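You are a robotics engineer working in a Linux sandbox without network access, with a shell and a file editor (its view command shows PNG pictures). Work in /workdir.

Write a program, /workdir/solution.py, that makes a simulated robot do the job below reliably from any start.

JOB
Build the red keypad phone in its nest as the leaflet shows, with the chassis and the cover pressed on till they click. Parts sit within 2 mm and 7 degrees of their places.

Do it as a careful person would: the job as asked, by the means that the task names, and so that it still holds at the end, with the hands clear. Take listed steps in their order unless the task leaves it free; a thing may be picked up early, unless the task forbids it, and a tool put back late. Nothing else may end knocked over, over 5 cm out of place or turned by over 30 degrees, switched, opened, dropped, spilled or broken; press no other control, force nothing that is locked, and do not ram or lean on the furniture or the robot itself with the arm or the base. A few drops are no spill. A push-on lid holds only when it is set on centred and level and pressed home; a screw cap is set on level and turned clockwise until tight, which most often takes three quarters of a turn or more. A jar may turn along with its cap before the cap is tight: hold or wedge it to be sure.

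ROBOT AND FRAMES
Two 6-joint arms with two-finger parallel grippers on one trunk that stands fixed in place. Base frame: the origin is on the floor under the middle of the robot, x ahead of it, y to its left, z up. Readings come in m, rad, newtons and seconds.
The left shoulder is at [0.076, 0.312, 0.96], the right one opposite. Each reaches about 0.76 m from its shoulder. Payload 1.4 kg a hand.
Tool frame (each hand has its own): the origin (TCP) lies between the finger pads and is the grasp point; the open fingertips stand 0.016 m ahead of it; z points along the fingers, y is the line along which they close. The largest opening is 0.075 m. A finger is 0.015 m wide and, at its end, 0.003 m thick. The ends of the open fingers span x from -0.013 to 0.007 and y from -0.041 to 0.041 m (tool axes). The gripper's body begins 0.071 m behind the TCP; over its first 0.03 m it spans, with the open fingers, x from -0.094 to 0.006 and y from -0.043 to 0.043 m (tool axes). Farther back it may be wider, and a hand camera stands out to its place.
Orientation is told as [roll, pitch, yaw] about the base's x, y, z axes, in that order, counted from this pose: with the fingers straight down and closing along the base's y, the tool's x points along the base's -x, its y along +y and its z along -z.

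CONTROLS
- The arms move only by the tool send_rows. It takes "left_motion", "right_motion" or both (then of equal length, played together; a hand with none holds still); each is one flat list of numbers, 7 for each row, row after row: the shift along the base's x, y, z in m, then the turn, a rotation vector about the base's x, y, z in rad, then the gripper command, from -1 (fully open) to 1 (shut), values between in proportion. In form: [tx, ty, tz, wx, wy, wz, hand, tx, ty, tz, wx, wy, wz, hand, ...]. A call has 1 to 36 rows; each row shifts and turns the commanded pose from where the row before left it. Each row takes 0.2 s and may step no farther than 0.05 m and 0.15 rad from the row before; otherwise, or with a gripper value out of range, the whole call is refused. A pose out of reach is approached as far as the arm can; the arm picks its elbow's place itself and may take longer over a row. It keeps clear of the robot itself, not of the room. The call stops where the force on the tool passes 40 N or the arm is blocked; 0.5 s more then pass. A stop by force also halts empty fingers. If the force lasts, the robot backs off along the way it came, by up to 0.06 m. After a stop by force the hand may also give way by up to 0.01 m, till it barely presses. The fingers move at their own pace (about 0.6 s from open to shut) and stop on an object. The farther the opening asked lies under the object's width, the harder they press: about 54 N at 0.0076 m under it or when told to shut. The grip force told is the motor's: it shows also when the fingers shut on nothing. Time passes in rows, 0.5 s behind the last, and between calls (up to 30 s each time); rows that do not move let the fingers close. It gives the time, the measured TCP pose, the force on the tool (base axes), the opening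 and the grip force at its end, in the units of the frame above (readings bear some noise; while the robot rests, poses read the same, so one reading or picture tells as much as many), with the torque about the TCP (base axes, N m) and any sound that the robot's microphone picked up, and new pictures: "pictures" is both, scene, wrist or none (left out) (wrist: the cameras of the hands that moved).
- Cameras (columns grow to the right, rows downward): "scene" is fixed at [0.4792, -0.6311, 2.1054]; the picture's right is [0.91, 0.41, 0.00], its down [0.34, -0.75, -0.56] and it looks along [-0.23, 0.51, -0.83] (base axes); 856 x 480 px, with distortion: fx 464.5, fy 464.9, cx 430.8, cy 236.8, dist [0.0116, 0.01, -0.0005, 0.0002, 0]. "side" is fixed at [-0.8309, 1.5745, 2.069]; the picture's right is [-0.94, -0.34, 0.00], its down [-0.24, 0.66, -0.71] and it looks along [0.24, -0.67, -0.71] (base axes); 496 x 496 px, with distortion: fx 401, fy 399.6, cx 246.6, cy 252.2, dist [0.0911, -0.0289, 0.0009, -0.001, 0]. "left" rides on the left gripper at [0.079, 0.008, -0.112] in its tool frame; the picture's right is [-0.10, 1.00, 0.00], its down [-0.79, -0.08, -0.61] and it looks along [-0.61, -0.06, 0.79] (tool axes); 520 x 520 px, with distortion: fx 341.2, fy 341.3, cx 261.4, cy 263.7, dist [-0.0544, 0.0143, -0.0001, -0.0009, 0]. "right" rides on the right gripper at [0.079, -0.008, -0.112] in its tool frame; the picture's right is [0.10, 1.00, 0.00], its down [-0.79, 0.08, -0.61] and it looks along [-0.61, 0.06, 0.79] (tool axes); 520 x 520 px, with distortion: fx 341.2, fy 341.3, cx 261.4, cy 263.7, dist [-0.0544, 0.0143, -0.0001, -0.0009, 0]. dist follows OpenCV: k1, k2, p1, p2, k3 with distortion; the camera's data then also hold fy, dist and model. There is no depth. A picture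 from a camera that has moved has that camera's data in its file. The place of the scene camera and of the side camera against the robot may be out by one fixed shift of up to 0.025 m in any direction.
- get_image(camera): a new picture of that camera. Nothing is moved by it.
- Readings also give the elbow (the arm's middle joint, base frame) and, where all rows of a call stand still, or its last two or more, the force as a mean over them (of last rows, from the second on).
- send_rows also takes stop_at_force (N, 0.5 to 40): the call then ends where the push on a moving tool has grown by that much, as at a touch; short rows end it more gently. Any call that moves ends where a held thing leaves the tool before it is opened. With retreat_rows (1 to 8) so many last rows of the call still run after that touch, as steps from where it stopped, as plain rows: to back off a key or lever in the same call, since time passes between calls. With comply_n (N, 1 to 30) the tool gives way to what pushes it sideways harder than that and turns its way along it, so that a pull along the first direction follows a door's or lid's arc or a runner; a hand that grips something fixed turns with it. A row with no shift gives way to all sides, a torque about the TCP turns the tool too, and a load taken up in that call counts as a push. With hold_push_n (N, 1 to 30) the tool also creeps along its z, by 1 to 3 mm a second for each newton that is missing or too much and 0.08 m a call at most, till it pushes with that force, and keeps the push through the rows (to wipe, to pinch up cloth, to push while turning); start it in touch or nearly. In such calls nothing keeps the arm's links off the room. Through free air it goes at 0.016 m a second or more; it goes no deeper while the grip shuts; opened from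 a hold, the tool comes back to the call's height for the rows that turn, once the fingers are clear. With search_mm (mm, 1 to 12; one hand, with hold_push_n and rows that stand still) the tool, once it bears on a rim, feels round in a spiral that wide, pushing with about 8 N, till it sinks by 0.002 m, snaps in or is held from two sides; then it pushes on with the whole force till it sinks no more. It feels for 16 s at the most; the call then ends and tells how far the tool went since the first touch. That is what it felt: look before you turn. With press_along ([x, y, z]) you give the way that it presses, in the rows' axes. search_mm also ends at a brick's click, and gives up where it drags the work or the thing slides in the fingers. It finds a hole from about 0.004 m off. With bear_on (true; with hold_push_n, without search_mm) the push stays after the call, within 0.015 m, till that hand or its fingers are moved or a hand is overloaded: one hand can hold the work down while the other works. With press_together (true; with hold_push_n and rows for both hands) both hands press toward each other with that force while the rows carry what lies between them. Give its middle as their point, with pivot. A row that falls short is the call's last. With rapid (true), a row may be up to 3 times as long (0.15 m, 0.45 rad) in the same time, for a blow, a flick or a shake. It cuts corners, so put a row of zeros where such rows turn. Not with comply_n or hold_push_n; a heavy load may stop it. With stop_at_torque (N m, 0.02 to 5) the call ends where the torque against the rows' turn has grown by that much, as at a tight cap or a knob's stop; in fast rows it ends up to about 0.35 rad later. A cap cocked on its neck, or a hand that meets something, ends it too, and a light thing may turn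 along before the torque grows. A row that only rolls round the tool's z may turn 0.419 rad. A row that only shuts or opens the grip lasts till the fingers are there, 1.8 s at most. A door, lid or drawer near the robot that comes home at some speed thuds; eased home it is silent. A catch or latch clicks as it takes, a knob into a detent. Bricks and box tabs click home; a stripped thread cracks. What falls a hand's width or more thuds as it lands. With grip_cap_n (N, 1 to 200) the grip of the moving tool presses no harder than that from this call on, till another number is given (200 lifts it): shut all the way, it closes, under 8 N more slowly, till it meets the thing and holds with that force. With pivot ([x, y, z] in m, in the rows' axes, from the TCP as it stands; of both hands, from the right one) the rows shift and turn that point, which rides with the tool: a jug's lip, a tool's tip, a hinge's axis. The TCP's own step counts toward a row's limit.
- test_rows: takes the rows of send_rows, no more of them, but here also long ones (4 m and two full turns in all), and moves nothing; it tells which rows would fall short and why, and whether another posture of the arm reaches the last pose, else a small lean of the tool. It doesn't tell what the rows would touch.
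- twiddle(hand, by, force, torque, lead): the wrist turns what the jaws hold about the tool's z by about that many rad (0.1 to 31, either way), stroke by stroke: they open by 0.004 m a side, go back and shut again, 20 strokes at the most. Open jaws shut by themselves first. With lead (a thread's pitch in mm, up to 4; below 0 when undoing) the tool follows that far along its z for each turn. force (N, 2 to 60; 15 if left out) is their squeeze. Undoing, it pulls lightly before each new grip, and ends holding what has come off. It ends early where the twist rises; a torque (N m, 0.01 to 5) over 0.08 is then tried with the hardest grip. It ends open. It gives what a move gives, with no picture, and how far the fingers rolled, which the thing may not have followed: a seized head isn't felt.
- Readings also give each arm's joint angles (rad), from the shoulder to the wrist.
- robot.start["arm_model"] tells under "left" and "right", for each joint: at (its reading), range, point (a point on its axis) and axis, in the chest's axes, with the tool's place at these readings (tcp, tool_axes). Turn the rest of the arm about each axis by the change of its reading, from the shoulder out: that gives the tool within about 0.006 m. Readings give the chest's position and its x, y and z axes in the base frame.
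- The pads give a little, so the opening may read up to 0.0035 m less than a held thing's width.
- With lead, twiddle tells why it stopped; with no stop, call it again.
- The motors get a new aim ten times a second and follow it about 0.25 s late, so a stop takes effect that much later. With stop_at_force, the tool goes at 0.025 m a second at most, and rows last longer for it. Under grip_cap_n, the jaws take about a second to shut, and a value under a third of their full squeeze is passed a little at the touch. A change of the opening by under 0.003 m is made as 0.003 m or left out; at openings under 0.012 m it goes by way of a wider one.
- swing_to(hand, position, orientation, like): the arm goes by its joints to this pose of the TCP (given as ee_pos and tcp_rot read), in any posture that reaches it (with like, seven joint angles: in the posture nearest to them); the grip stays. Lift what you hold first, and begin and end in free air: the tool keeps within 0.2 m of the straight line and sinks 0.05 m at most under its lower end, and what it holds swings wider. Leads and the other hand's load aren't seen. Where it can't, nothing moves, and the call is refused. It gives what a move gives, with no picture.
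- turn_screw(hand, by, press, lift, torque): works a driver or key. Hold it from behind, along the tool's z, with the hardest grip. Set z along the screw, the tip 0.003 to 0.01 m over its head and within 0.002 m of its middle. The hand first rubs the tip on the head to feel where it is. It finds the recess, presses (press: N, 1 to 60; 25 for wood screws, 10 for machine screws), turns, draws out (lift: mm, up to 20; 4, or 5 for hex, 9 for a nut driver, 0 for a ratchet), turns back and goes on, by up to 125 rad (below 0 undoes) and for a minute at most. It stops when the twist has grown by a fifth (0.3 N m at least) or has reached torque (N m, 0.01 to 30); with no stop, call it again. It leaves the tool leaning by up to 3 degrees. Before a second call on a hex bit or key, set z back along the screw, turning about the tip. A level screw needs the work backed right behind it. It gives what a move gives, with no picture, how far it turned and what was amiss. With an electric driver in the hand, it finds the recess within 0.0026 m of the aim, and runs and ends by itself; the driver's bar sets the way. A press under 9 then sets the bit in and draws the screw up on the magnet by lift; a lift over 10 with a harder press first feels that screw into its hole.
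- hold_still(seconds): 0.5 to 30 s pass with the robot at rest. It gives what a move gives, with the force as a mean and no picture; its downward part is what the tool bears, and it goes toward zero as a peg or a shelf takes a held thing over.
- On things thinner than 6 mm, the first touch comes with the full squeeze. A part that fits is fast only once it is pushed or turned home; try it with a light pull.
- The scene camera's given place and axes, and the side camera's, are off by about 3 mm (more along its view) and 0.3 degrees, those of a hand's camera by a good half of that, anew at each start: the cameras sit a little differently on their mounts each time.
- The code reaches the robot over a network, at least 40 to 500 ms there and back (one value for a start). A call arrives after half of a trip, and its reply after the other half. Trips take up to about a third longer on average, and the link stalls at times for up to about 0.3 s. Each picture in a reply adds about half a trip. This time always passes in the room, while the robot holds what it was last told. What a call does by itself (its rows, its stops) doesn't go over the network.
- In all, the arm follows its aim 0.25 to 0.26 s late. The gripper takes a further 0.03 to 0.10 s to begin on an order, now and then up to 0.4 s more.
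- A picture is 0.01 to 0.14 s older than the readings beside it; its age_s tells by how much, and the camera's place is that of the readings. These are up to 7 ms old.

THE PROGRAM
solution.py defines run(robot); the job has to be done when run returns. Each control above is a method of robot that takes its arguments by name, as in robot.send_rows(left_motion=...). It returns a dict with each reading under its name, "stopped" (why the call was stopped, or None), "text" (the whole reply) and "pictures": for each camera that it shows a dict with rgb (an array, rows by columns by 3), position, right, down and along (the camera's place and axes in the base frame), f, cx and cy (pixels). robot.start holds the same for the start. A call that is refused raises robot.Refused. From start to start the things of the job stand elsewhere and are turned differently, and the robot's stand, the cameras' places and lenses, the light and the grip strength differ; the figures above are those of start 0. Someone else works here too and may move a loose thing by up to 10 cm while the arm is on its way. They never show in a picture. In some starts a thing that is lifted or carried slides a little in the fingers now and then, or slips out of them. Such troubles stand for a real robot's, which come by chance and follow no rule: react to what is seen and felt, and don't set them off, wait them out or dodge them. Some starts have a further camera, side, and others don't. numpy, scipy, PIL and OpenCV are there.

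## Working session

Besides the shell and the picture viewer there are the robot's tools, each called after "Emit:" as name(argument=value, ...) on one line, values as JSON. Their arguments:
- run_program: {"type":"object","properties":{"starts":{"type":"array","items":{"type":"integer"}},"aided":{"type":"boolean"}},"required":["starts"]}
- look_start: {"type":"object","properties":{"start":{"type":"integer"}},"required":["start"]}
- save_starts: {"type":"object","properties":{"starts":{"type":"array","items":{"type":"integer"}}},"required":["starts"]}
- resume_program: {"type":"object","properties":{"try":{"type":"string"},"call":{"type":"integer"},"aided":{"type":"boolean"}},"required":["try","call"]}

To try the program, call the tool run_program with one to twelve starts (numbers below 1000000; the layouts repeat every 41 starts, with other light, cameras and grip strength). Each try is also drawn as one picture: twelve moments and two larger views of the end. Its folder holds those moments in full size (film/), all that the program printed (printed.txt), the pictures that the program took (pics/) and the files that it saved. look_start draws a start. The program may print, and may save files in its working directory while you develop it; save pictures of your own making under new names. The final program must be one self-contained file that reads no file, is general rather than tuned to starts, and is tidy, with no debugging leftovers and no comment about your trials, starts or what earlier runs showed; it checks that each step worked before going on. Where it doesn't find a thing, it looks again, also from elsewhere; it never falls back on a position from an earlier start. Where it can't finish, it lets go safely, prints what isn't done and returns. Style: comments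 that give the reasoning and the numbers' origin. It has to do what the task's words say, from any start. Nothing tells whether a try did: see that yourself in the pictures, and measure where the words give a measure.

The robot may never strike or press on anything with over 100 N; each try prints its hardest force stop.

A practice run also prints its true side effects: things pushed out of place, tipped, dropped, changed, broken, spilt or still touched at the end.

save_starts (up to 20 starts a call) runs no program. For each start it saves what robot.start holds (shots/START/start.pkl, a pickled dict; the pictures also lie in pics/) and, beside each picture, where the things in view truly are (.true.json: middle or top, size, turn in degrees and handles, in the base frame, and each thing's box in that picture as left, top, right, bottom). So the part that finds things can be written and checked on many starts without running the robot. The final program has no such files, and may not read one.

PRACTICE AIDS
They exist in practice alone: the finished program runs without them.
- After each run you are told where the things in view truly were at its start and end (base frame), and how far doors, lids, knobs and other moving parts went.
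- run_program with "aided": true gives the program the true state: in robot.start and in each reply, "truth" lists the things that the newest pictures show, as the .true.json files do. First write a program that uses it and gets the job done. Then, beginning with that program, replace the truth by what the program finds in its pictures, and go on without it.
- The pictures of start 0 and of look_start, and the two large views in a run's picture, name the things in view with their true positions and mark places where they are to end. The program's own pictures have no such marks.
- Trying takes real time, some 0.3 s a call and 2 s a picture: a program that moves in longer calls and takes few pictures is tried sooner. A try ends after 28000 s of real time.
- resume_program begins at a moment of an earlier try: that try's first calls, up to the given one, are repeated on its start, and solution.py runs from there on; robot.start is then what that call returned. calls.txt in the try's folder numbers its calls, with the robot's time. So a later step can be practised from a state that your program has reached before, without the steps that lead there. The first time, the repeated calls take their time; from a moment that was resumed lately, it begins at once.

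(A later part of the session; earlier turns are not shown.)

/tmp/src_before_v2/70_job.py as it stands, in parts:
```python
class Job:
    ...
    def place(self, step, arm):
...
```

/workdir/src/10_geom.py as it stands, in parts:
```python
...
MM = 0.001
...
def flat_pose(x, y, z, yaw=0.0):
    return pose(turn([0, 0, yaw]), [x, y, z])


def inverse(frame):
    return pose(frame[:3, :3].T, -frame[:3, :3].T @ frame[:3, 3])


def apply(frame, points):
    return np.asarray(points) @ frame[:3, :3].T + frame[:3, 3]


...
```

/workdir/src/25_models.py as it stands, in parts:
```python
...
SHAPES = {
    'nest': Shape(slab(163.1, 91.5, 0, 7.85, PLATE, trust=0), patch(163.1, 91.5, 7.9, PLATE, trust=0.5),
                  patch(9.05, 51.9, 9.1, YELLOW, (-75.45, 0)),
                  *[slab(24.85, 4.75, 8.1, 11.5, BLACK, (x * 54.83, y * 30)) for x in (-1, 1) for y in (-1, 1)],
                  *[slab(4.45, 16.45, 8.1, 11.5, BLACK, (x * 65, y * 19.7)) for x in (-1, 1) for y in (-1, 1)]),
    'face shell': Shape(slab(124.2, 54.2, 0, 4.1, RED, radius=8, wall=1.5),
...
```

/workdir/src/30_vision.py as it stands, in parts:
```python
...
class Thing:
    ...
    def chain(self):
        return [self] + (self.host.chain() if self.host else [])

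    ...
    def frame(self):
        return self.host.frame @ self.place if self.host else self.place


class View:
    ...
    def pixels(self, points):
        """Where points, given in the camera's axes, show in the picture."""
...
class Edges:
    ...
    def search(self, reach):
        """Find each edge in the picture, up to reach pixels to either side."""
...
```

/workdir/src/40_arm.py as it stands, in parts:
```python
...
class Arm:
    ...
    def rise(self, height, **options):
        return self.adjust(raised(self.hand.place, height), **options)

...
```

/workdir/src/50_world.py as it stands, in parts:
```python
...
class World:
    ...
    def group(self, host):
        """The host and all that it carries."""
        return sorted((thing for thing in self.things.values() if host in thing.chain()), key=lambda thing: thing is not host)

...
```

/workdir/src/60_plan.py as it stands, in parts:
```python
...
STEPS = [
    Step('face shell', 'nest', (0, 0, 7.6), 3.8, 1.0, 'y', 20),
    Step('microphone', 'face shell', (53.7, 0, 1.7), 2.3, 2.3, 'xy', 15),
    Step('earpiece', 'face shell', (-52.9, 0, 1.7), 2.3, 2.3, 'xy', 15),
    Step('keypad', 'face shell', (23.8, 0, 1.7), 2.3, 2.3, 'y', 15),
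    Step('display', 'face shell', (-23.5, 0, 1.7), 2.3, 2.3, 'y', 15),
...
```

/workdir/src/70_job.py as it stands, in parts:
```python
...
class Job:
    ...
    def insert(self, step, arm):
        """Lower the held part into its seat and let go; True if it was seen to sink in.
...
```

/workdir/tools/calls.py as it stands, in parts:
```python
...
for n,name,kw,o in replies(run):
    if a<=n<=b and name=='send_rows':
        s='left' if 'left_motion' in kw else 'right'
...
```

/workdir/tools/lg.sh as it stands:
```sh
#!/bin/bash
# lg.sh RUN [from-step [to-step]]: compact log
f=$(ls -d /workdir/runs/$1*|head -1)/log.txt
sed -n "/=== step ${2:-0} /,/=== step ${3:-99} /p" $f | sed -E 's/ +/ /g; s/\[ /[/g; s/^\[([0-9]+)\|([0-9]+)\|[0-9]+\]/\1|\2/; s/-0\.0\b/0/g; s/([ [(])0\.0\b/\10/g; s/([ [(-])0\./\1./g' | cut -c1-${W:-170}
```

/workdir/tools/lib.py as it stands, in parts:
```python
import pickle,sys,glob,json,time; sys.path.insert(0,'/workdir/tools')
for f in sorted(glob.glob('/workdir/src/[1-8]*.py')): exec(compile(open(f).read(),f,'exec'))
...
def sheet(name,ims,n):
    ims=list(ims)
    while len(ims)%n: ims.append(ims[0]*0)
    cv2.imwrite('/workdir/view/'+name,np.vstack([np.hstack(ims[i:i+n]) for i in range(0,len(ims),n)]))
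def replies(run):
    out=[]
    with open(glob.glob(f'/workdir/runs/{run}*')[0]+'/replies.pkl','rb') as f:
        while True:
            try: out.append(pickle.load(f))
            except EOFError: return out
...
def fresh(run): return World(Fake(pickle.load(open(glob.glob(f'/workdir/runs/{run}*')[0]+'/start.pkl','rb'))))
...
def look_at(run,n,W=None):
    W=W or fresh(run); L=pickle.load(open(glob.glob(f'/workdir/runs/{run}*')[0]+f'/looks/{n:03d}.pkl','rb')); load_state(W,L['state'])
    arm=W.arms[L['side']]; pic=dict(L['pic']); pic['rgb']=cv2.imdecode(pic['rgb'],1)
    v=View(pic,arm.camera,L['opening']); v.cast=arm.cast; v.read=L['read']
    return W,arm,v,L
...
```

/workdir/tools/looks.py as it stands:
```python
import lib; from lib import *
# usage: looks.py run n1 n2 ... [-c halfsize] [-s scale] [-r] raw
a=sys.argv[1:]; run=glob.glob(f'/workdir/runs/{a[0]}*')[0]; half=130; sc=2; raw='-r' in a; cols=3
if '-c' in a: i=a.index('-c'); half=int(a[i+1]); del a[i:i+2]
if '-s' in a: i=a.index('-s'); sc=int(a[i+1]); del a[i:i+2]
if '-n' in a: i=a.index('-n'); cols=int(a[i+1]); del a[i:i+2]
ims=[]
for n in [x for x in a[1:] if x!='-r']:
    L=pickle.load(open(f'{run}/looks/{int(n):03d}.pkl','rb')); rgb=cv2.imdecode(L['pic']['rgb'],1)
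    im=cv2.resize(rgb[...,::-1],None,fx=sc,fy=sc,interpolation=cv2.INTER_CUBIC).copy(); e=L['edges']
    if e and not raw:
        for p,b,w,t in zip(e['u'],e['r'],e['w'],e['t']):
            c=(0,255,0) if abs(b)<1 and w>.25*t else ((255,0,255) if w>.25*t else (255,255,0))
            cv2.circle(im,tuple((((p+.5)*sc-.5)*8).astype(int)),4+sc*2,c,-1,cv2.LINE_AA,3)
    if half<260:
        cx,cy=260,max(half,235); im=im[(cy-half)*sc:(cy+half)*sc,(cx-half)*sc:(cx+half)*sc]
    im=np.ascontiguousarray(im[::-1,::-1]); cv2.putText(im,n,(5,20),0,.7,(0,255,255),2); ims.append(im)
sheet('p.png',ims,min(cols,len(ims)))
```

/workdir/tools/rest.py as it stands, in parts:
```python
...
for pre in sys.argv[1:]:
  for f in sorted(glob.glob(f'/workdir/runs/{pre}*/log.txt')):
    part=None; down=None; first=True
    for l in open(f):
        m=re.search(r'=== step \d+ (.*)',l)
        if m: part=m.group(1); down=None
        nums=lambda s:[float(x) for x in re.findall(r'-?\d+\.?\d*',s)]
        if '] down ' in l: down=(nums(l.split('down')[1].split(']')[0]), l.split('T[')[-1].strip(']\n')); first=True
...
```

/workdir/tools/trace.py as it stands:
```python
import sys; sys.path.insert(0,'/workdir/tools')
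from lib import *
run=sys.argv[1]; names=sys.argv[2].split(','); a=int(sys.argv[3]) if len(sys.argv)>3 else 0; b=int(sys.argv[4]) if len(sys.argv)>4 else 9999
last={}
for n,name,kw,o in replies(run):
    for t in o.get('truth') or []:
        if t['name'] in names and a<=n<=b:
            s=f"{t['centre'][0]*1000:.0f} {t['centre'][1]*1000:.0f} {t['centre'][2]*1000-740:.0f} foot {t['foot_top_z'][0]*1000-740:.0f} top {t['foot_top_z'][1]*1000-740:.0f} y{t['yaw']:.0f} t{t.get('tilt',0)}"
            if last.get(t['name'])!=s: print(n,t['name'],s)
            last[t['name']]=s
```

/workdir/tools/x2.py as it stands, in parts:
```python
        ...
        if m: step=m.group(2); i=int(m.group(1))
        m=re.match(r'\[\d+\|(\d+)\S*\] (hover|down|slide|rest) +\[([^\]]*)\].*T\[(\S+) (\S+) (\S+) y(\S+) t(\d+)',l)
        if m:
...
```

```bash
cd /workdir && python tools/trace.py 048_start135 "chassis,main board,face shell,microphone,earpiece,display,keypad" 349 431 | tail -50; python tools/looks.py 048_start135 60 61 78 79 80 81 -c 260 -s 1 -r
```

```text
376 display 383 -16 12 foot 9 top 14 y-90 t0
376 keypad 383 -64 12 foot 9 top 14 y-90 t0
376 main board 383 -40 16 foot 14 top 17 y-89 t0
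376 chassis 383 -40 21 foot 14 top 27 y-90 t1
378 chassis 384 -40 20 foot 13 top 27 y-90 t1
380 keypad 383 -63 12 foot 9 top 14 y-90 t0
380 main board 383 -39 16 foot 14 top 17 y-89 t0
380 chassis 384 -39 21 foot 14 top 28 y-90 t1
381 chassis 384 -39 20 foot 12 top 27 y-90 t2
390 face shell 384 -40 13 foot 8 top 17 y-90 t0
390 chassis 384 -39 20 foot 12 top 27 y-90 t1
391 main board 383 -39 17 foot 14 top 19 y-89 t2
393 chassis 384 -39 19 foot 12 top 27 y-90 t1
394 main board 383 -39 16 foot 14 top 18 y-89 t2
394 chassis 384 -39 19 foot 12 top 27 y-90 t2
399 face shell 384 -40 13 foot 8 top 18 y-90 t0
399 main board 383 -39 16 foot 14 top 17 y-89 t0
399 chassis 384 -40 20 foot 12 top 27 y-91 t2
400 earpiece 383 12 12 foot 9 top 14 y-90 t0
400 display 383 -17 12 foot 9 top 14 y-90 t0
400 keypad 383 -64 12 foot 9 top 14 y-90 t0
400 main board 383 -40 16 foot 14 top 17 y-89 t0
400 chassis 384 -40 20 foot 12 top 27 y-90 t1
401 face shell 384 -40 13 foot 8 top 17 y-90 t0
401 earpiece 383 13 12 foot 9 top 14 y-90 t0
401 display 383 -16 12 foot 9 top 14 y-90 t0
401 keypad 383 -63 12 foot 9 top 14 y-90 t0
401 main board 383 -39 16 foot 14 top 17 y-89 t0
401 chassis 384 -39 20 foot 12 top 27 y-90 t1
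403 face shell 384 -40 13 foot 8 top 18 y-90 t0
403 chassis 384 -39 20 foot 12 top 27 y-90 t2
406 face shell 384 -40 13 foot 8 top 17 y-90 t0
406 main board 383 -39 17 foot 14 top 19 y-89 t1
406 chassis 384 -39 20 foot 12 top 27 y-90 t1
407 main board 383 -39 17 foot 14 top 19 y-89 t2
410 main board 383 -39 17 foot 14 top 19 y-89 t1
410 chassis 384 -39 19 foot 12 top 27 y-90 t3
411 chassis 384 -39 19 foot 12 top 27 y-90 t4
414 display 383 -16 12 foot 9 top 15 y-90 t0
415 face shell 384 -40 13 foot 8 top 18 y-90 t0
415 display 383 -16 12 foot 9 top 14 y-90 t0
415 main board 383 -39 16 foot 14 top 17 y-89 t0
415 chassis 384 -39 20 foot 12 top 27 y-90 t2
421 face shell 384 -40 13 foot 8 top 17 y-90 t0
421 main board 383 -39 16 foot 14 top 18 y-89 t2
421 chassis 384 -39 19 foot 12 top 27 y-90 t2
423 main board 383 -39 16 foot 14 top 18 y-89 t1
428 face shell 384 -40 13 foot 8 top 18 y-90 t0
428 main board 383 -39 16 foot 14 top 17 y-89 t0
428 chassis 384 -40 20 foot 12 top 27 y-91 t2
```

View /workdir/view/p.png

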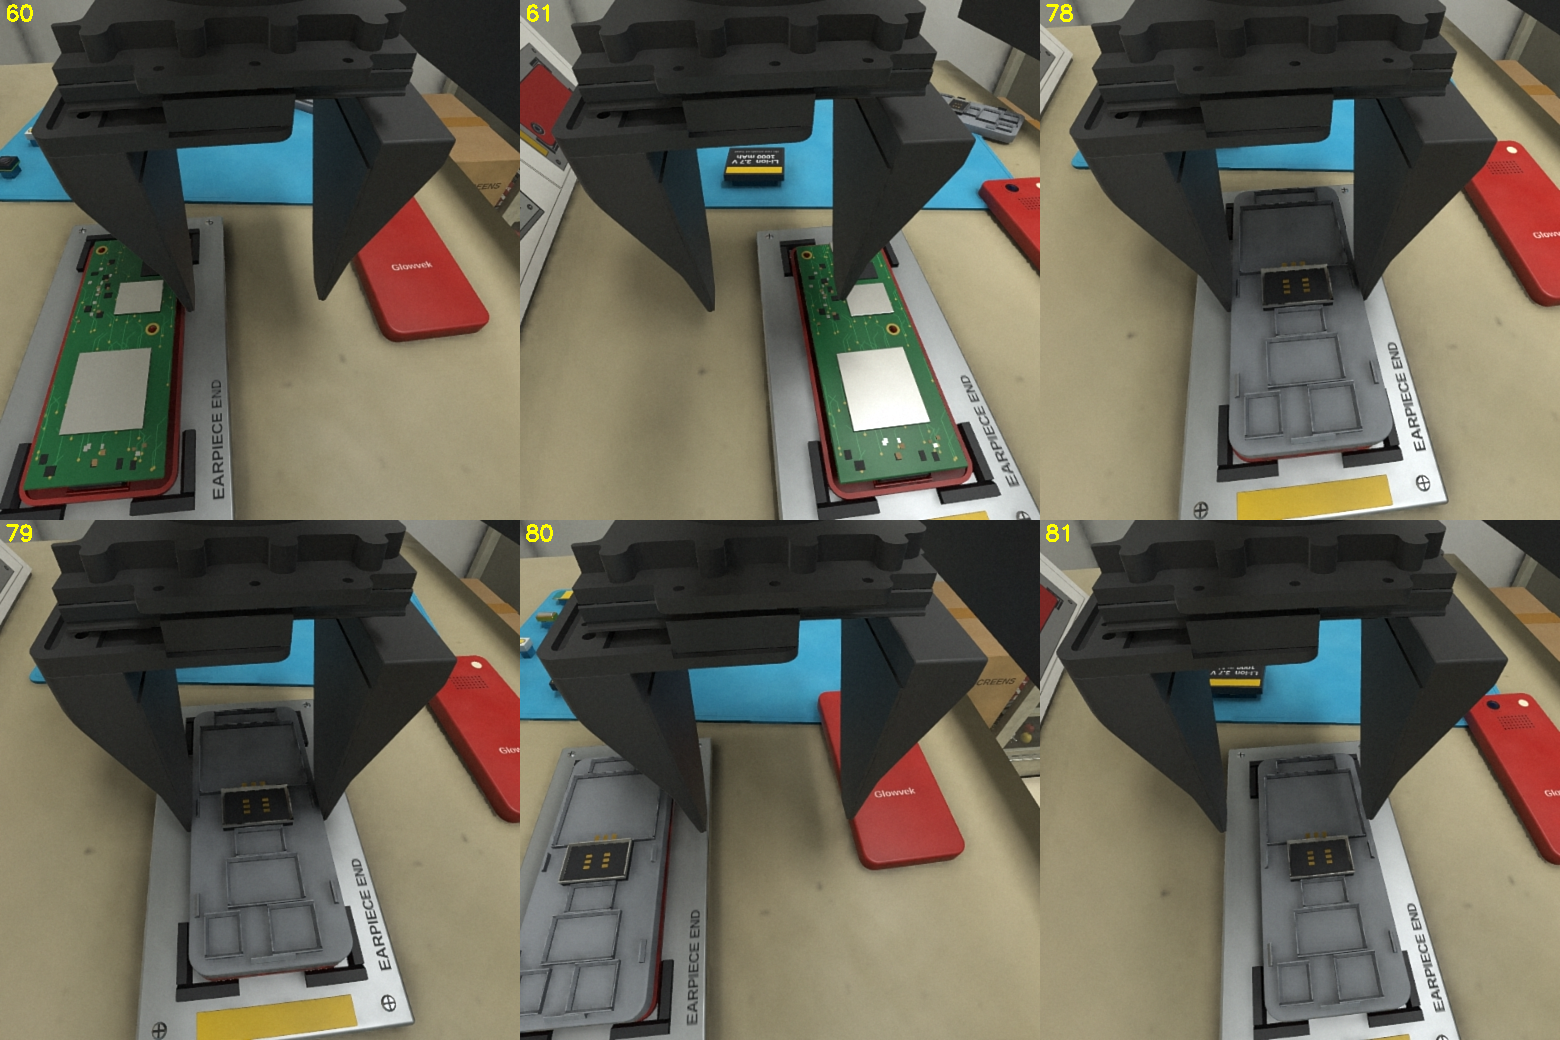

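```bash
cd /workdir && for a in "048_start137 microphone 60 140" "048_start142 microphone 80 160" ; do echo $a; python tools/trace.py $a | tail -7; done; W=150 tools/lg.sh 048_start142 1 2 | tail -5;  W=150 tools/lg.sh 048_start137 1 2 | tail -5; echo; python tools/trace.py 048_start144 camera 500 | tail -6;  W=150 tools/lg.sh 048_start144 9 10 | tail -5; python tools/trace.py 048_start138 "vibration motor" 300 | tail -6; W=150 tools/lg.sh 048_start138 12 14 | grep -v ' at '
```

```text
048_start137 microphone 60 140
69 microphone 384 -45 18 foot 15 top 20 y-90 t0
70 microphone 382 -43 14 foot 12 top 17 y-90 t1
73 microphone 382 -44 13 foot 9 top 17 y-95 t11
74 microphone 382 -44 13 foot 9 top 17 y-94 t11
121 microphone 382 -44 13 foot 9 top 17 y-94 t12
122 microphone 382 -43 13 foot 9 top 17 y-94 t11
130 microphone 382 -43 13 foot 9 top 17 y-93 t12
048_start142 microphone 80 160
90 microphone 435 -95 17 foot 14 top 20 y-90 t0
91 microphone 435 -95 17 foot 14 top 19 y-90 t0
94 microphone 435 -96 16 foot 14 top 19 y-90 t0
95 microphone 434 -96 15 foot 12 top 17 y-90 t0
96 microphone 434 -96 14 foot 12 top 17 y-90 t0
97 microphone 434 -96 14 foot 12 top 17 y-90 t1
104 microphone 434 -96 13 foot 9 top 17 y-90 t18
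88|27 over [-3.2 2.9 21.1 .6 .5 0] slid [-.1 0 0 .1 0 .2] (.66 39) T[437 -91 31 y-90 t1]
93|28 hover [.8 .7 3.8 -.1 .3 -.1] slid [-.2 0 0 0 .3 0] (.57 29) T[435 -95 14 y-90 t0]
102|29 down [1.3 .1 1.1 -.1 0 .1] slid [-.2 0 0 -.1 .5 0] (.49 22) T[434 -96 12 y-90 t1]
107|31 rest [.5 .2 .3 .3 -.3 .2] lift .29 [7.6 5.4 6.0 6.9 7.4] .86 T[434 -96 9 y-90 t18]
107|31 === step 2 earpiece
61|20 over [1.7 2.8 18.6 .3 -.2 -.2] slid [0 .3 0 .3 .2 0] (.69 22) T[386 -46 30 y-90 t0]
68|21 hover [.2 1.0 4.9 -.1 .1 .2] slid [0 .2 0 .1 .3 0] (.79 25) T[384 -44 16 y-90 t1]
71|22 down [-1.4 -.8 .5 .3 .2 .2] slid [0 .1 0 .7 .2 0] (.89 24) T[382 -43 12 y-90 t1]
76|24 rest [-.3 -.5 .4 .7 1.5 -.2] lift .49 [7.4 4.9 5.7 5.2 5.7] .90 T[382 -44 9 y-94 t11]
76|24 === step 2 earpiece

855 camera 423 111 23 foot 19 top 28 y-92 t12
857 camera 423 111 23 foot 18 top 27 y-92 t12
862 camera 423 111 23 foot 19 top 28 y-92 t12
870 camera 425 111 23 foot 19 top 27 y-94 t7
871 camera 426 111 22 foot 18 top 25 y-90 t0
872 camera 426 111 22 foot 19 top 25 y-90 t0
551|130 over [2.3 1.7 15.5 0 -.5 .4] slid [0 .6 0 -.4 -.1 .2] (.28 14) T[425 108 36 y-88 t0]
559|131 hover [-1.3 -.2 4.8 .5 .2 -.1] slid [0 0 0 .1 0 0] (.44 17) T[424 111 26 y-88 t1]
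567|132 down [.2 -.2 .2 -.1 -.1 0] slid [0 0 0 -.1 0 .1] (.59 24) T[424 110 21 y-88 t1]
572|134 rest [.2 -.2 .1 -.4 .2 -1.3] lift .15 [6.4 4.3 4.0 4.4 5.8] .86 T[424 110 19 y-88 t11]
572|134 === step 10 aerial
455 vibration motor 384 26 23 foot 19 top 28 y-90 t29
456 vibration motor 384 26 24 foot 19 top 28 y-90 t29
457 vibration motor 384 26 23 foot 19 top 28 y-90 t29
458 vibration motor 384 26 23 foot 19 top 28 y-90 t28
461 vibration motor 384 26 23 foot 19 top 28 y-90 t27
462 vibration motor 384 26 23 foot 19 top 27 y-90 t17
484|124 === step 12 test card
485|124 grip right 180 0 direct
486|125 pick [-1.2 -.3 30.1] (.97 142) .98
487|126 pick [.3 1.3 .2] (.96 146) 1.00
503|127 pick [.2 .3 .5] (.94 143) 1.00
504|128 held [.2 -.3 .7 -3.0 .9 -.1] slant 1.25 (.96 93) opening -.65 13.60 T[502 -264 10 y-91 t3]
508|130 hover [.4 .2 7.5 -.3 -3.1 -.2] [-.3 -.3 .5] slid [.1 -.2 0 0 .4 -.2] T[384 11 29 y-90 t4]
515|131 hover [-.3 -1.3 7.1 .1 .8 0] [-.1 1.3 .1] slid [0 -.2 0 -.1 1.0 -.3] T[383 12 29 y-90 t1]
527|132 hover [.3 .9 6.2 .3 -.5 .1] [.2 -.8 -.8] slid [0 -.2 0 .2 .8 -.2] T[385 11 28 y-90 t2]
538|133 hover [-.9 -.8 8.3 -.5 .1 -.1] [-.9 .6 1.2] slid [0 -.2 0 -.1 .8 -.3] T[383 12 30 y-90 t2]
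546|134 hover [.3 .2 6.7 .3 .4 .3] [.4 -.1 -.4] slid [0 -.2 0 .1 1.1 -.2] T[384 11 28 y-90 t2]
550|136 rest [-.2 -.9 .3 0 2.6 .1] lift .60 [7.9 6.7 6.4 6.6 7.7] .81 T[384 12 22 y-90 t0]
550|136 === step 13 small battery
551|136 grip right 180 0 direct
552|137 pick [.7 -2.2 29.1] (.95 116) .98
553|138 pick [1.4 -.6 6.0] (.94 120) .99
562|139 pick [-.9 1.3 -1.2] (.93 106) .99
563|140 held [-.7 -.6 -.9 0 .1 -.2] slant 0 (.83 78) opening -.70 19.10 T[435 -141 13 y-90 t0]
564|141 over [1.6 1.0 21.9 .1 .9 .3] slid [0 0 0 -.3 .3 .2] (.74 60) T[385 -22 43 y-90 t0]
573|142 hover [-2.4 -1.0 5.4 .3 .1 -.3] slid [0 0 0 0 .4 -.1] (.75 69) T[383 -18 27 y-90 t1]
582|143 hover [1.4 .8 5.0 -.5 .2 .2] slid [0 0 0 -.4 .7 .3] (.8 75) T[385 -22 26 y-90 t1]
590|144 down [.5 -.2 -.8 .6 0 -.8] slid [0 0 0 .2 .4 -.3] (.77 56) T[384 -21 21 y-91 t1]
595|146 rest [2.3 -.1 .2 -.3 -1.1 .4] lift .50 [8.2 7.1 4.5 5.4 6.7] .86 T[383 -21 19 y-91 t4]
602|148 ramp [1 0] right [-.4 .8 -.5] T[383 -21 19 y-91 t4]
614|150 rest [-.8 0 -.2 .2 .1 .1] lift -.17 [9.9 7.4 8.2 8.2 8.1] .84 T[384 -17 19 y-90 t0]
614|150 === step 14 battery cover
```

```bash
cd /workdir && cat > tools/rise.py <<'E'
import sys,re; sys.path.insert(0,'/workdir/tools')
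from lib import *
SEAT={'face shell':7.6,'microphone':9.3,'earpiece':9.3,'keypad':9.3,'display':9.3,'main board':13.9,'chassis':12.6,'battery cover':20.9,'test card':22.45}
rows=[]
for d in sorted(sum((glob.glob(f'/workdir/runs/{p}*') for p in sys.argv[1:]),[])):
    run=d.split('/')[-1]; R={n:(kw,o) for n,name,kw,o in replies(run) if name=='send_rows'}; cur=None
    nums=lambda s:[float(x) for x in re.findall(r'-?\d+\.?\d*',s)]
    for l in open(d+'/log.txt'):
        m=re.search(r'=== step \d+ (.*)',l)
        if m: part=m.group(1)
        if '] grip ' in l: grip=l.split('grip')[1].split()
        if '] held ' in l and 'T[' in l:
            n=int(l[1:].split('|')[0]); s=grip[0]
            if n not in R or n-1 not in R: continue
            mv=(np.array(R[n][1][s+'_ee_pos'])-R[n-1][1][s+'_ee_pos'])*1e3
            cur=dict(run=run,n=n,part=part,grip=grip,mv=mv,T=nums(l.split('T[')[1]),off=nums(l.split('held')[1].split(']')[0]),err=[]); rows.append(cur)
        if ('] hover ' in l or '] down ' in l) and 'T[' in l and cur and cur['part']==part:
            est=nums(re.split('hover|down',l)[1].split(']')[0]); T=nums(l.split('T[')[1])
            size=SHAPES[part].size[:2]*1e3
            cur['err'].append(T[2]+T[4]*np.pi/180*size.min()/2-SEAT.get(part,19.0)-est[2])
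rows=[r for r in rows if r['err'] and r['part'] not in('test card','chassis','battery cover','main board','face shell')]
for r in sorted(rows,key=lambda r:np.mean(r['err'])):
    e=np.mean(r['err'])
    if e>1.0 or r['mv'][2]>1 or e<-.8: print(r['run'][4:],r['n'],r['part'][:8],*r['grip'][:3],'mv',np.round(r['mv'],1),'foot',r['T'][2],'t',r['T'][4],'off',r['off'][:3],'err %.1f'%e)
e=np.array([np.mean(r['err']) for r in rows]); z=np.array([r['mv'][2] for r in rows]); print(len(rows),e.mean(),e.std(),np.corrcoef(e,z.clip(0))[0,1],np.percentile(z,[2,10,50,90,98]))
E
python tools/rise.py 041 048
```

```text
start129 793 aerial right 180 0 mv [ 0.  -0.1  0. ] foot 10.0 t 0.0 off [-0.3, -0.0, 1.0] err -2.1
start144 476 torch la left 0 0 mv [0.1 0.4 0.4] foot 0.0 t 0.0 off [-0.8, -0.0, -0.3] err -1.1
start137 459 camera right 90 10 mv [0.6 0.1 0. ] foot 10.0 t 0.0 off [0.3, -0.8, 0.3] err -1.0
start132 650 aerial right 180 0 mv [ 0.1 -0.1  0. ] foot 10.0 t 0.0 off [0.1, -0.1, 0.6] err -0.8
start137 604 small ba right 180 0 mv [1.5 0.1 1. ] foot 10.0 t 0.0 off [0.1, 0.0, -0.2] err -0.1
start135 157 display left 0 0 mv [1.3 0.2 1.4] foot 10.0 t 0.0 off [1.0, -0.0, -0.7] err 0.5
start144 364 vibratio left 0 0 mv [-0.2  0.2  1.2] foot 1.0 t 0.0 off [1.2, 0.3, -0.9] err 0.8
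start133 1077 small ba right 180 20 mv [0.9 0.4 1. ] foot 10.0 t 0.0 off [-0.1, -0.0, -1.0] err 0.9
start141 214 display left 0 0 mv [-0.3  0.2  0. ] foot 10.0 t 0.0 off [1.7, -0.0, 0.1] err 1.0
start133 150 keypad left 0 10 mv [-0.4 -0.1 -0.1] foot 10.0 t 0.0 off [0.3, -0.0, 0.1] err 1.1
start135 45 micropho left 90 10 mv [-0.1 -0.2 -0.1] foot 11.0 t 0.0 off [-0.0, -0.1, 1.2] err 1.1
start128 195 display left 0 0 mv [0.1 0.2 0.4] foot 10.0 t 1.0 off [0.5, -0.0, -0.0] err 1.1
start135 116 keypad left 0 5 mv [0.6 0.  0.9] foot 10.0 t 1.0 off [1.9, -0.0, -0.4] err 1.2
start134 127 earpiece left 0 0 mv [0.2 0.  0.4] foot 10.0 t 1.0 off [-0.8, -0.0, 0.7] err 1.2
start128 140 earpiece left 0 0 mv [ 0.2  0.1 -0.9] foot 11.0 t 1.0 off [0.3, -0.1, 0.8] err 1.2
start138 58 micropho left 0 5 mv [ 0.2 -0.1  0.1] foot 11.0 t 0.0 off [1.3, 0.1, 0.6] err 1.3
start141 171 keypad left 0 0 mv [ 0.5 -0.3  0.1] foot 10.0 t 1.0 off [-1.0, 0.0, 0.7] err 1.3
start142 87 micropho right 180 0 mv [-0.4 -0.3  0.1] foot 0.0 t 0.0 off [-1.5, -0.1, 0.9] err 1.3
start137 90 earpiece left 0 0 mv [-0.4  0.2  0.2] foot 11.0 t 2.0 off [0.6, 0.0, 0.6] err 1.3
start141 99 micropho left 90 5 mv [0.1 0.1 0. ] foot 11.0 t 0.0 off [-0.0, -0.2, -0.2] err 1.3
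start129 117 earpiece left 90 5 mv [ 1.  -0.4  0.5] foot 10.0 t 0.0 off [0.2, 0.2, 0.1] err 1.3
start142 881 small ba right 180 0 mv [ 1.3 -0.6  2.6] foot 12.0 t 0.0 off [0.3, -0.2, -1.0] err 1.3
start135 86 earpiece left 0 0 mv [-0.4  0.1 -0.4] foot 10.0 t 0.0 off [0.8, -0.0, 1.4] err 1.3
start126 126 keypad left 0 0 mv [ 2.1 -0.5  0.5] foot 10.0 t 2.0 off [-0.0, -0.1, -0.7] err 1.4
start127 62 micropho left 90 5 mv [-0.5  0.  -0.6] foot 11.0 t 0.0 off [0.1, 1.1, 0.4] err 1.5
start132 189 earpiece left 90 15 mv [ 0.5 -0.3 -0.1] foot 11.0 t 0.0 off [0.1, 1.5, -0.3] err 1.6
start145 194 earpiece left 0 0 mv [0.2 0.2 1.1] foot 11.0 t 2.0 off [0.6, -0.1, -0.1] err 1.7
start144 62 micropho left 90 15 mv [-0.1  0.3  0. ] foot 11.0 t 0.0 off [0.3, -0.0, 0.5] err 1.7
start138 119 keypad left 0 0 mv [-0.4  0.   0.6] foot 10.0 t 1.0 off [1.1, -0.2, 0.4] err 1.8
start142 468 torch la right 180 10 mv [-0.6 -0.8 -0.6] foot 11.0 t 2.0 off [-1.7, -0.0, 0.5] err 1.8
start129 847 loudspea right 180 0 mv [0.8 0.2 1. ] foot 11.0 t 0.0 off [-1.1, -0.1, -0.4] err 1.9
start137 60 micropho left 90 5 mv [-0.4  0.4  0. ] foot 11.0 t 1.0 off [0.2, 1.2, 0.4] err 2.1
start145 160 micropho left 90 10 mv [-0.2 -0.1  0.4] foot 11.0 t 0.0 off [-0.1, 2.2, 0.3] err 2.1
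start144 550 camera left 90 0 mv [-0.1 -0.3 -0.1] foot 0.0 t 0.0 off [-0.0, 1.0, 0.0] err 2.1
start138 563 small ba right 180 0 mv [1.4 0.5 2.6] foot 13.0 t 0.0 off [-0.7, -0.6, -0.9] err 2.8
start138 89 earpiece left 0 0 mv [-0.5  0.3  0.5] foot 12.0 t 1.0 off [2.9, -0.2, 0.3] err 3.0
start142 121 earpiece left 0 5 mv [ 1.2 -0.5  1.6] foot 13.0 t 1.0 off [0.8, -0.2, -0.7] err 3.2
start140 169 micropho right 180 0 mv [0.1 0.3 0.1] foot 0.0 t 90.0 off [-0.0, -0.4, 0.4] err 7.6
111 0.7033032963493789 1.0462236320221698 0.19045825574770778 [-0.6  -0.4   0.1   0.8   1.56]
```

```bash
cd /workdir && cat > /tmp/b.py <<'E'
import sys; sys.path.insert(0,'/workdir/tools')
from lib import *
from collections import Counter, defaultdict
C=defaultdict(Counter); ex={}
for d in sorted(glob.glob('/workdir/runs/048*')):
    for n,name,kw,o in replies(d.split('/')[-1]):
        for t in o.get('truth') or []:
            if t['name'] in SHAPES and not t.get('tilt',0):
                C[t['name']][(round(t['foot_top_z'][0]*1e3-740),round(t['centre'][2]*1e3-740),round(t['foot_top_z'][1]*1e3-740))]+=1; ex[t['name']]=t
for k,c in C.items(): print(k, c.most_common(5), {a:b for a,b in ex[k].items() if 'size' in a}, 'model top %.2f'%(SHAPES[k].high[:,2].max()*1e3))
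print(ex['microphone'])
E
python /tmp/b.py
```

```text
face shell [((8, 13, 18), 10370), ((8, 13, 17), 448), ((10, 15, 20), 304), ((8, 12, 17), 41), ((14, 19, 24), 29)] {'size': [0.124, 0.054, 0.01]} model top 4.10
earpiece [((9, 12, 14), 8519), ((10, 12, 15), 1465), ((9, 12, 15), 20), ((12, 14, 17), 14), ((16, 19, 21), 10)] {'size': [0.01, 0.018, 0.005]} model top 5.32
display [((9, 12, 14), 8725), ((10, 12, 15), 2508), ((0, 2, 5), 35), ((9, 12, 15), 27), ((12, 14, 17), 20)] {'size': [0.042, 0.04, 0.005]} model top 5.42
keypad [((9, 12, 14), 9169), ((10, 12, 15), 1985), ((9, 12, 15), 64), ((0, 2, 5), 51), ((11, 14, 16), 24)] {'size': [0.044, 0.042, 0.005]} model top 5.12
microphone [((9, 12, 14), 3927), ((10, 12, 15), 622), ((0, 2, 5), 53), ((12, 14, 17), 13), ((14, 17, 19), 12)] {'size': [0.009, 0.013, 0.005]} model top 5.27
main board [((14, 16, 17), 8104), ((10, 11, 13), 2953), ((14, 16, 18), 36), ((14, 15, 17), 15), ((20, 22, 24), 12)] {'size': [0.116, 0.047, 0.003]} model top 3.22
camera [((10, 13, 16), 7508), ((19, 22, 25), 2610), ((0, 3, 6), 33), ((18, 22, 25), 5), ((22, 26, 29), 3)] {'size': [0.013, 0.013, 0.006]} model top 5.42
torch lamp [((10, 13, 16), 5593), ((19, 22, 25), 3093), ((0, 3, 6), 34), ((18, 21, 24), 9), ((11, 14, 17), 4)] {'size': [0.011, 0.009, 0.006]} model top 5.92
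loudspeaker [((10, 13, 16), 8408), ((19, 22, 25), 2058), ((0, 3, 6), 46), ((21, 24, 27), 10), ((18, 21, 24), 9)] {'size': [0.015, 0.024, 0.006]} model top 6.22
vibration motor [((10, 13, 16), 5767), ((19, 22, 25), 3379), ((0, 3, 6), 48), ((18, 21, 24), 7), ((11, 14, 17), 3)] {'size': [0.009, 0.016, 0.006]} model top 4.92
small battery [((10, 13, 16), 10187), ((19, 22, 25), 1120), ((18, 22, 25), 21), ((18, 21, 25), 9), ((23, 26, 29), 7)] {'size': [0.038, 0.044, 0.006]} model top 6.12
aerial [((10, 13, 16), 8450), ((19, 22, 25), 2628), ((18, 21, 24), 12), ((22, 25, 28), 7), ((20, 23, 26), 7)] {'size': [0.007, 0.03, 0.006]} model top 5.80
test card [((10, 10, 11), 9052), ((22, 22, 23), 1325), ((21, 22, 22), 16), ((22, 22, 22), 9), ((46, 46, 47), 1)] {'size': [0.015, 0.025, 0.001]} model top 0.87
battery cover [((0, 4, 9), 5141), ((3, 7, 12), 4399), ((20, 25, 29), 97), ((19, 23, 28), 27), ((26, 30, 35), 15)] {'size': [0.124, 0.054, 0.009]} model top 9.52
chassis [((12, 18, 23), 4537), ((0, 6, 11), 3105), ((3, 9, 14), 1611), ((12, 18, 24), 304), ((13, 19, 25), 93)] {'size': [0.124, 0.054, 0.012]} model top 12.02
{'name': 'microphone', 'centre': [0.384, -0.093, 0.752], 'size': [0.009, 0.013, 0.005], 'yaw': -90.0, 'tilt': 0, 'foot_top_z': [0.749, 0.754]}
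```

```bash
cd /workdir && cat >> tools/rise.py <<'E'
out=[]
Ws={}
for r in rows:
    d='/workdir/runs/'+r['run']
    k=[int(l.split('|')[1]) for l in open(d+'/log.txt') if l.startswith(f"[{r['n']}|") and '] held' in l][0]
    W=Ws.get(r['run']) or Ws.setdefault(r['run'],fresh(r['run']))
    W,arm,v,L=look_at(r['run'],k-1,W); p0=W[r['part']].frame.copy(); h0=arm.hand.place.copy(); root0=W[r['part']].chain()[-1].frame.copy()
    W,arm,v,L=look_at(r['run'],k,W); p1=W[r['part']].frame.copy(); h1=arm.hand.place.copy()
    fx=np.cross(h1[:3,1],[0,0,1]); fx*=np.sign(fx@h1[:3,0]); ray=p1[:3,3]-arm.camera.frame[:3,3]
    top=np.array([0,0,.005]); dx=(apply(p1,top)-apply(p0,top))@fx*1e3; dz=(apply(p1,top)-apply(p0,top))[2]*1e3
    hv=(h1-h0)[:3,3]*1e3
    out.append([np.mean(r['err']),dx,dz,hv@fx,hv[2],r['mv']@fx,r['mv'][2],(ray@fx)/ray[2],r['T'][4]])
    if abs(dx)>.8 or np.mean(r['err'])>1.6: print(r['run'][4:],r['part'][:8],*r['grip'][:3],np.round(out[-1],1))
out=np.array([o for o in out if o[-1]<45]); np.save('/tmp/rise.npy',out)
A=np.c_[np.ones(len(out)),out[:,1],out[:,5],out[:,6]]; c=np.linalg.lstsq(A,out[:,0],rcond=None)[0]; print(c,out[:,0].std(),(out[:,0]-A@c).std()); print(np.corrcoef(out.T)[0])
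E
python tools/rise.py 041 048 | tail -48
```

```text
start135 45 micropho left 90 10 mv [-0.1 -0.2 -0.1] foot 11.0 t 0.0 off [-0.0, -0.1, 1.2] err 1.1
start128 195 display left 0 0 mv [0.1 0.2 0.4] foot 10.0 t 1.0 off [0.5, -0.0, -0.0] err 1.1
start135 116 keypad left 0 5 mv [0.6 0.  0.9] foot 10.0 t 1.0 off [1.9, -0.0, -0.4] err 1.2
start134 127 earpiece left 0 0 mv [0.2 0.  0.4] foot 10.0 t 1.0 off [-0.8, -0.0, 0.7] err 1.2
start128 140 earpiece left 0 0 mv [ 0.2  0.1 -0.9] foot 11.0 t 1.0 off [0.3, -0.1, 0.8] err 1.2
start138 58 micropho left 0 5 mv [ 0.2 -0.1  0.1] foot 11.0 t 0.0 off [1.3, 0.1, 0.6] err 1.3
start141 171 keypad left 0 0 mv [ 0.5 -0.3  0.1] foot 10.0 t 1.0 off [-1.0, 0.0, 0.7] err 1.3
start142 87 micropho right 180 0 mv [-0.4 -0.3  0.1] foot 0.0 t 0.0 off [-1.5, -0.1, 0.9] err 1.3
start137 90 earpiece left 0 0 mv [-0.4  0.2  0.2] foot 11.0 t 2.0 off [0.6, 0.0, 0.6] err 1.3
start141 99 micropho left 90 5 mv [0.1 0.1 0. ] foot 11.0 t 0.0 off [-0.0, -0.2, -0.2] err 1.3
start129 117 earpiece left 90 5 mv [ 1.  -0.4  0.5] foot 10.0 t 0.0 off [0.2, 0.2, 0.1] err 1.3
start142 881 small ba right 180 0 mv [ 1.3 -0.6  2.6] foot 12.0 t 0.0 off [0.3, -0.2, -1.0] err 1.3
start135 86 earpiece left 0 0 mv [-0.4  0.1 -0.4] foot 10.0 t 0.0 off [0.8, -0.0, 1.4] err 1.3
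start126 126 keypad left 0 0 mv [ 2.1 -0.5  0.5] foot 10.0 t 2.0 off [-0.0, -0.1, -0.7] err 1.4
start127 62 micropho left 90 5 mv [-0.5  0.  -0.6] foot 11.0 t 0.0 off [0.1, 1.1, 0.4] err 1.5
start132 189 earpiece left 90 15 mv [ 0.5 -0.3 -0.1] foot 11.0 t 0.0 off [0.1, 1.5, -0.3] err 1.6
start145 194 earpiece left 0 0 mv [0.2 0.2 1.1] foot 11.0 t 2.0 off [0.6, -0.1, -0.1] err 1.7
start144 62 micropho left 90 15 mv [-0.1  0.3  0. ] foot 11.0 t 0.0 off [0.3, -0.0, 0.5] err 1.7
start138 119 keypad left 0 0 mv [-0.4  0.   0.6] foot 10.0 t 1.0 off [1.1, -0.2, 0.4] err 1.8
start142 468 torch la right 180 10 mv [-0.6 -0.8 -0.6] foot 11.0 t 2.0 off [-1.7, -0.0, 0.5] err 1.8
start129 847 loudspea right 180 0 mv [0.8 0.2 1. ] foot 11.0 t 0.0 off [-1.1, -0.1, -0.4] err 1.9
start137 60 micropho left 90 5 mv [-0.4  0.4  0. ] foot 11.0 t 1.0 off [0.2, 1.2, 0.4] err 2.1
start145 160 micropho left 90 10 mv [-0.2 -0.1  0.4] foot 11.0 t 0.0 off [-0.1, 2.2, 0.3] err 2.1
start144 550 camera left 90 0 mv [-0.1 -0.3 -0.1] foot 0.0 t 0.0 off [-0.0, 1.0, 0.0] err 2.1
start138 563 small ba right 180 0 mv [1.4 0.5 2.6] foot 13.0 t 0.0 off [-0.7, -0.6, -0.9] err 2.8
start138 89 earpiece left 0 0 mv [-0.5  0.3  0.5] foot 12.0 t 1.0 off [2.9, -0.2, 0.3] err 3.0
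start142 121 earpiece left 0 5 mv [ 1.2 -0.5  1.6] foot 13.0 t 1.0 off [0.8, -0.2, -0.7] err 3.2
start140 169 micropho right 180 0 mv [0.1 0.3 0.1] foot 0.0 t 90.0 off [-0.0, -0.4, 0.4] err 7.6
111 0.7033032963493789 1.0462236320221698 0.19045825574770778 [-0.6  -0.4   0.1   0.8   1.56]
start129 loudspea right 180 0 [ 1.9 -0.4  0.   0.   0.5 -0.1  1.   0.6  0. ]
start132 earpiece left 90 15 [ 1.6 -1.7  0.  -0.5 -0.  -0.5 -0.1  1.   0. ]
start134 loudspea right 180 5 [ 1.  -0.8  0.   0.2 -0.7  0.  -0.4  0.7  1. ]
start137 micropho left 90 5 [ 2.1 -0.6  0.   0.4  0.1  0.3  0.   0.7  1. ]
start137 torch la right 90 10 [ 0.  -0.9  0.  -0.1  0.  -0.2  0.   0.8  0. ]
start138 earpiece left 0 0 [ 3.  -1.3  0.   0.1  0.7  0.2  0.5  0.6  1. ]
start138 keypad left 0 0 [ 1.8 -0.5  0.   0.1  0.6 -0.1  0.6  0.6  1. ]
start138 small ba right 180 0 [ 2.8 -2.3  0.  -0.7  2.1 -0.5  2.6  0.6  0. ]
start140 micropho right 180 0 [ 7.6  0.   0.  -0.  -0.  -0.2  0.1  0.6 90. ]
start142 earpiece left 0 5 [ 3.2 -2.   0.  -0.3  1.6 -0.4  1.6  0.7  1. ]
start142 torch la right 180 10 [ 1.8 -1.3  0.   0.6 -0.6  0.9 -0.6  0.9  2. ]
start142 camera right 90 10 [ 0.6 -2.   0.  -0.5  0.7 -0.7  0.7  0.9  0. ]
start142 small ba right 180 0 [ 1.3 -1.7  0.  -1.2  1.8  0.4  2.6  0.6  0. ]
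start144 micropho left 90 15 [ 1.7 -0.8  0.  -0.2 -0.   0.1  0.   1.   0. ]
start144 camera left 90 0 [ 2.1 -0.1  0.   0.   0.2  0.3 -0.1  0.6  0. ]
start145 micropho left 90 10 [ 2.1 -1.1  0.   0.2  0.5  0.2  0.4  0.9  0. ]
start145 earpiece left 0 0 [ 1.7 -0.6  0.  -0.1  0.9  0.2  1.1  0.6  2. ]
[ 0.37 -0.91  0.23  0.02] 0.8197256032865626 0.6886750393790745
[ 1.   -0.53  0.5  -0.07  0.22 -0.    0.19  0.11  0.07]
```

```bash
cd /workdir && grep -l "search_mm\|hold_push" dev/*.py runs/*/solution.py 2>/dev/null | head; grep -n "search_mm\|hold_push" dev/*.py | cut -c1-220; ls /workdir; ls runs | cut -d_ -f1 | uniq | tr '\n' ' '
```

```text
dev/exp1.py
runs/017_start45/solution.py
runs/017_start7/solution.py
runs/018_start4/solution.py
runs/018_start5/solution.py
runs/019_start4/solution.py
runs/020_start4/solution.py
runs/023_start45/solution.py
dev/exp1.py:42:            for s in ('left', 'right'): o = r.send_rows(**{s + '_motion': [0, 0, 0, 0, 0, 0, -1] * 2}, hold_push_n=3, press_along=[0, 0, -1])
build.sh
dev
final.sh
pics
runs
shots
solution.py
src
start0
tools
view
004 005 006 007 008 009 010 011 012 013 014 015 016 017 018 019 020 021 022 023 024 025 026 027 028 029 030 031 032 033 034 035 036 037 038 039 040 041 042 043 044 045 046 047 048 
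```

```bash
cd /workdir && grep -n "search_mm\|hold_push" runs/017_start7/solution.py runs/018_start4/solution.py runs/020_start4/solution.py runs/023_start45/solution.py | cut -c1-250; grep -h -i "search\|felt\|feel\|sank\|spiral" runs/017_*/log.txt runs/018_*/log.txt runs/019*/log.txt runs/020*/log.txt runs/017_*/printed.txt runs/018_*/printed.txt 2>/dev/null | cut -c1-260 | head -30
```

```text
runs/017_start7/solution.py:745:            if reply['stopped'] or 'out of reach' in reply['text'] or 'hold_push_n' in options:
runs/017_start7/solution.py:1168:            reply = arm.send([arm.aim] * 25, hold_push_n=force, press_along=[0, 0, -1])
runs/018_start4/solution.py:745:            if reply['stopped'] or 'out of reach' in reply['text'] or 'hold_push_n' in options:
runs/018_start4/solution.py:1168:            reply = arm.send([arm.aim] * 25, hold_push_n=force, press_along=[0, 0, -1])
runs/018_start4/solution.py:1285:            for s in ('left', 'right'): o = r.send_rows(**{s + '_motion': [0, 0, 0, 0, 0, 0, -1] * 2}, hold_push_n=3, press_along=[0, 0, -1])
runs/020_start4/solution.py:745:            if reply['stopped'] or 'out of reach' in reply['text'] or 'hold_push_n' in options:
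runs/020_start4/solution.py:1168:            reply = arm.send([arm.aim] * 25, hold_push_n=force, press_along=[0, 0, -1])
runs/023_start45/solution.py:1322:    r = arm.send([arm.aim] * 2, hold_push_n=8, search_mm=3, press_along=[0, 0, -1]); look('searched')
```

```bash
cd /workdir && sed -n 1295,1335p runs/023_start45/solution.py | cut -c1-200; ls runs/023*; tail -30 runs/023_start45/log.txt | cut -c1-330
```

```text
    pickle.dump(dict(state=state_of(world), dev=DEV, index=index), open(f'check{index}.pkl', 'wb'))
    note('=== step', index, STEPS[index].part if index < len(STEPS) else 'end')
def begin(robot):
    spy = Spy(robot)
    if CONFIG.get('resume'):
        folder, index = CONFIG['resume']
        spy.start = pickle.load(open(f'/workdir/runs/{folder}/start.pkl', 'rb'))
        ck = pickle.load(open(f'/workdir/runs/{folder}/check{index}.pkl', 'rb')); DEV.update(ck['dev'])
        job = Job(spy); load_state(job.world, ck['state'])
    else:
        job, index = Job(spy), None
    pickle.dump(spy.start, open('start.pkl', 'wb'))
    return job, index
def tr(name):
    t = DEV.get('truth', {}).get(name); return t and {k: v for k, v in t.items() if k not in ('box', 'name', 'size')}
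def run(robot):
    job, index = begin(robot); world = job.world; nest = world['nest']; step = STEPS[12]; part = world[step.part]; arm = world.arms['right']
    def look(w):
        job.see(arm, nest, part); note(w, 'part', job.miss_of(step), 'hand', arm.miss(touch), 'F', np.array(arm.reply['right_force']), job.shown, tr(step.part))
    axes = arm.hand.place[:3, :3]
    tips = apply(pose(axes, np.zeros(3)), np.array([[6, 0, FINGER_END], [-6.3, 0, FINGER_END]]) * MM)
    low = tips[tips[:, 2] < tips[:, 2].min() + 0.7 * MM].mean(0)
    touch = pose(axes, apply(job.seat_of(step), [-1.0 * MM, 1.0 * MM, 0]) - low)
    part.put(part.place, (1, 1, 1, 5, 5, 3), part.host)
    arm.adjust(raised(touch, 0.012), pictures='none')
    arm.relax(6, 0, grip_cap_n=20); look('shut')
    arm.reach(raised(touch, 0.004), (1, 1, 1)); look('hover')
    r = arm.send([arm.aim] * 2, hold_push_n=8, search_mm=3, press_along=[0, 0, -1]); look('searched')
    print(r['text'])
    arm.aim = arm.read
    r = arm.send(line(arm.aim, raised(arm.aim, 0.03), 0.01)); look('risen'); note('aim-read', (arm.aim - arm.read)[:3, 3] / MM)
    arm.relax(3, 0.03); look('open')
calls.txt
film
film.png
log.txt
looks
pics
printed.txt
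replies.pkl
solution.py
start.pkl
[393|171|749] shut part [-0.4  0.6  2.8  0.0  1.5  1.8] hand [-1.7  0.4 16.3] F [ 0.4 -0.1  0.4] (0.98 79) {'centre': [0.386, 0.015, 0.764], 'yaw': -88.0, 'tilt': 7, 'foot_top_z': [0.762, 0.766]}
[399|172|756] hover part [-0.1  0.5  3.0  0.5  0.7  1.4] hand [2.0 0.4 2.5] F [-3.2 -2.3 -0.8] (1.00 62) {'centre': [0.386, 0.014, 0.764], 'yaw': -89.0, 'tilt': 1, 'foot_top_z': [0.763, 0.765]}
[400|172|776]    reply: the right tool went since the first touch: [-0.0001, 0.0005, -0.0002]
[400|173|776] searched part [-1.1  0.7  2.7  0.6  1.4  1.8] hand [1.8 1.3 1.8] F [ 3.6  2.3 11.3] (0.97 78) {'centre': [0.386, 0.015, 0.764], 'yaw': -89.0, 'tilt': 0, 'foot_top_z': [0.763, 0.764]}
[401|174|780] risen part [-0.3 -0.7  2.2  5.5  1.3 -0.1] hand [ 4.5 -0.3  2.7] F [-1.5 -1.2 -0.1] (1.00 50) {'centre': [0.384, 0.014, 0.763], 'yaw': -90.0, 'tilt': 6, 'foot_top_z': [0.762, 0.764]}
[401|174|780] aim-read [ 3.1  2.8 27.5]
[403|175|784] open part [-2.6 -1.1  2.7 10.3 -3.2 -0.1] hand [ 4.8 -8.2  2.8] F [ 1.0 -1.2  1.4] (0.82 84) {'centre': [0.384, 0.017, 0.766], 'yaw': -90.0, 'tilt': 18, 'foot_top_z': [0.763, 0.768]}
```

```bash
cd /workdir && cat > tools/zoom.py <<'E'
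import sys; sys.path.insert(0,'/workdir/tools')
from lib import *
# zoom.py run:look:part ...  raw crops round the part's seat, with the flat model's top rim in a second row
ims=[];ims2=[];half=int(sys.argv[1]); sc=260//(2*half)
for a in sys.argv[2:]:
    run,n,p=a.split(':'); W,arm,v,L=look_at(run,int(n)); step=[s for s in STEPS if s.part.startswith(p)][0]; part=W[step.part]
    seat=W[step.host].frame@flat_pose(*np.array(step.seat)*MM); cam=inverse(arm.camera.frame)
    c=v.pixels(apply(cam@seat,[[0,0,.004]]))[0].astype(int); pad=np.pad(v.rgb[...,::-1],((99,99),(99,99),(0,0)))
    im=cv2.resize(pad[c[1]+99-half:c[1]+99+half,c[0]+99-half:c[0]+99+half],None,fx=sc,fy=sc,interpolation=cv2.INTER_CUBIC); im2=im.copy()
    for u in v.pixels(apply(cam@seat,part.shape.points[part.shape.trust>.5])): cv2.circle(im2,tuple((((u-c+half+.5)*sc-.5)*8).astype(int)),8,(0,255,0),-1,cv2.LINE_AA,3)
    im,im2=(np.ascontiguousarray(i[::-1,::-1]) for i in (im,im2)); cv2.putText(im,run[-3:]+':'+n,(3,14),0,.5,(0,255,255),1); ims.append(im); ims2.append(im2)
k=6; out=[]
for i in range(0,len(ims),k):
    for src in (ims,ims2): out+=src[i:i+k]+[ims[0]*0]*(k-len(src[i:i+k]))
sheet('p.png',out,k)
E
python tools/zoom.py 32 048_start137:23:mic 048_start137:24:mic 048_start142:30:mic 048_start142:31:mic 048_start144:133:cam 048_start144:134:cam 048_start133:23:mic 048_start133:24:mic 041_start128:27:mic 041_start128:28:mic 048_start137:103:cam 048_start137:104:cam
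```

```text
(no output)
```

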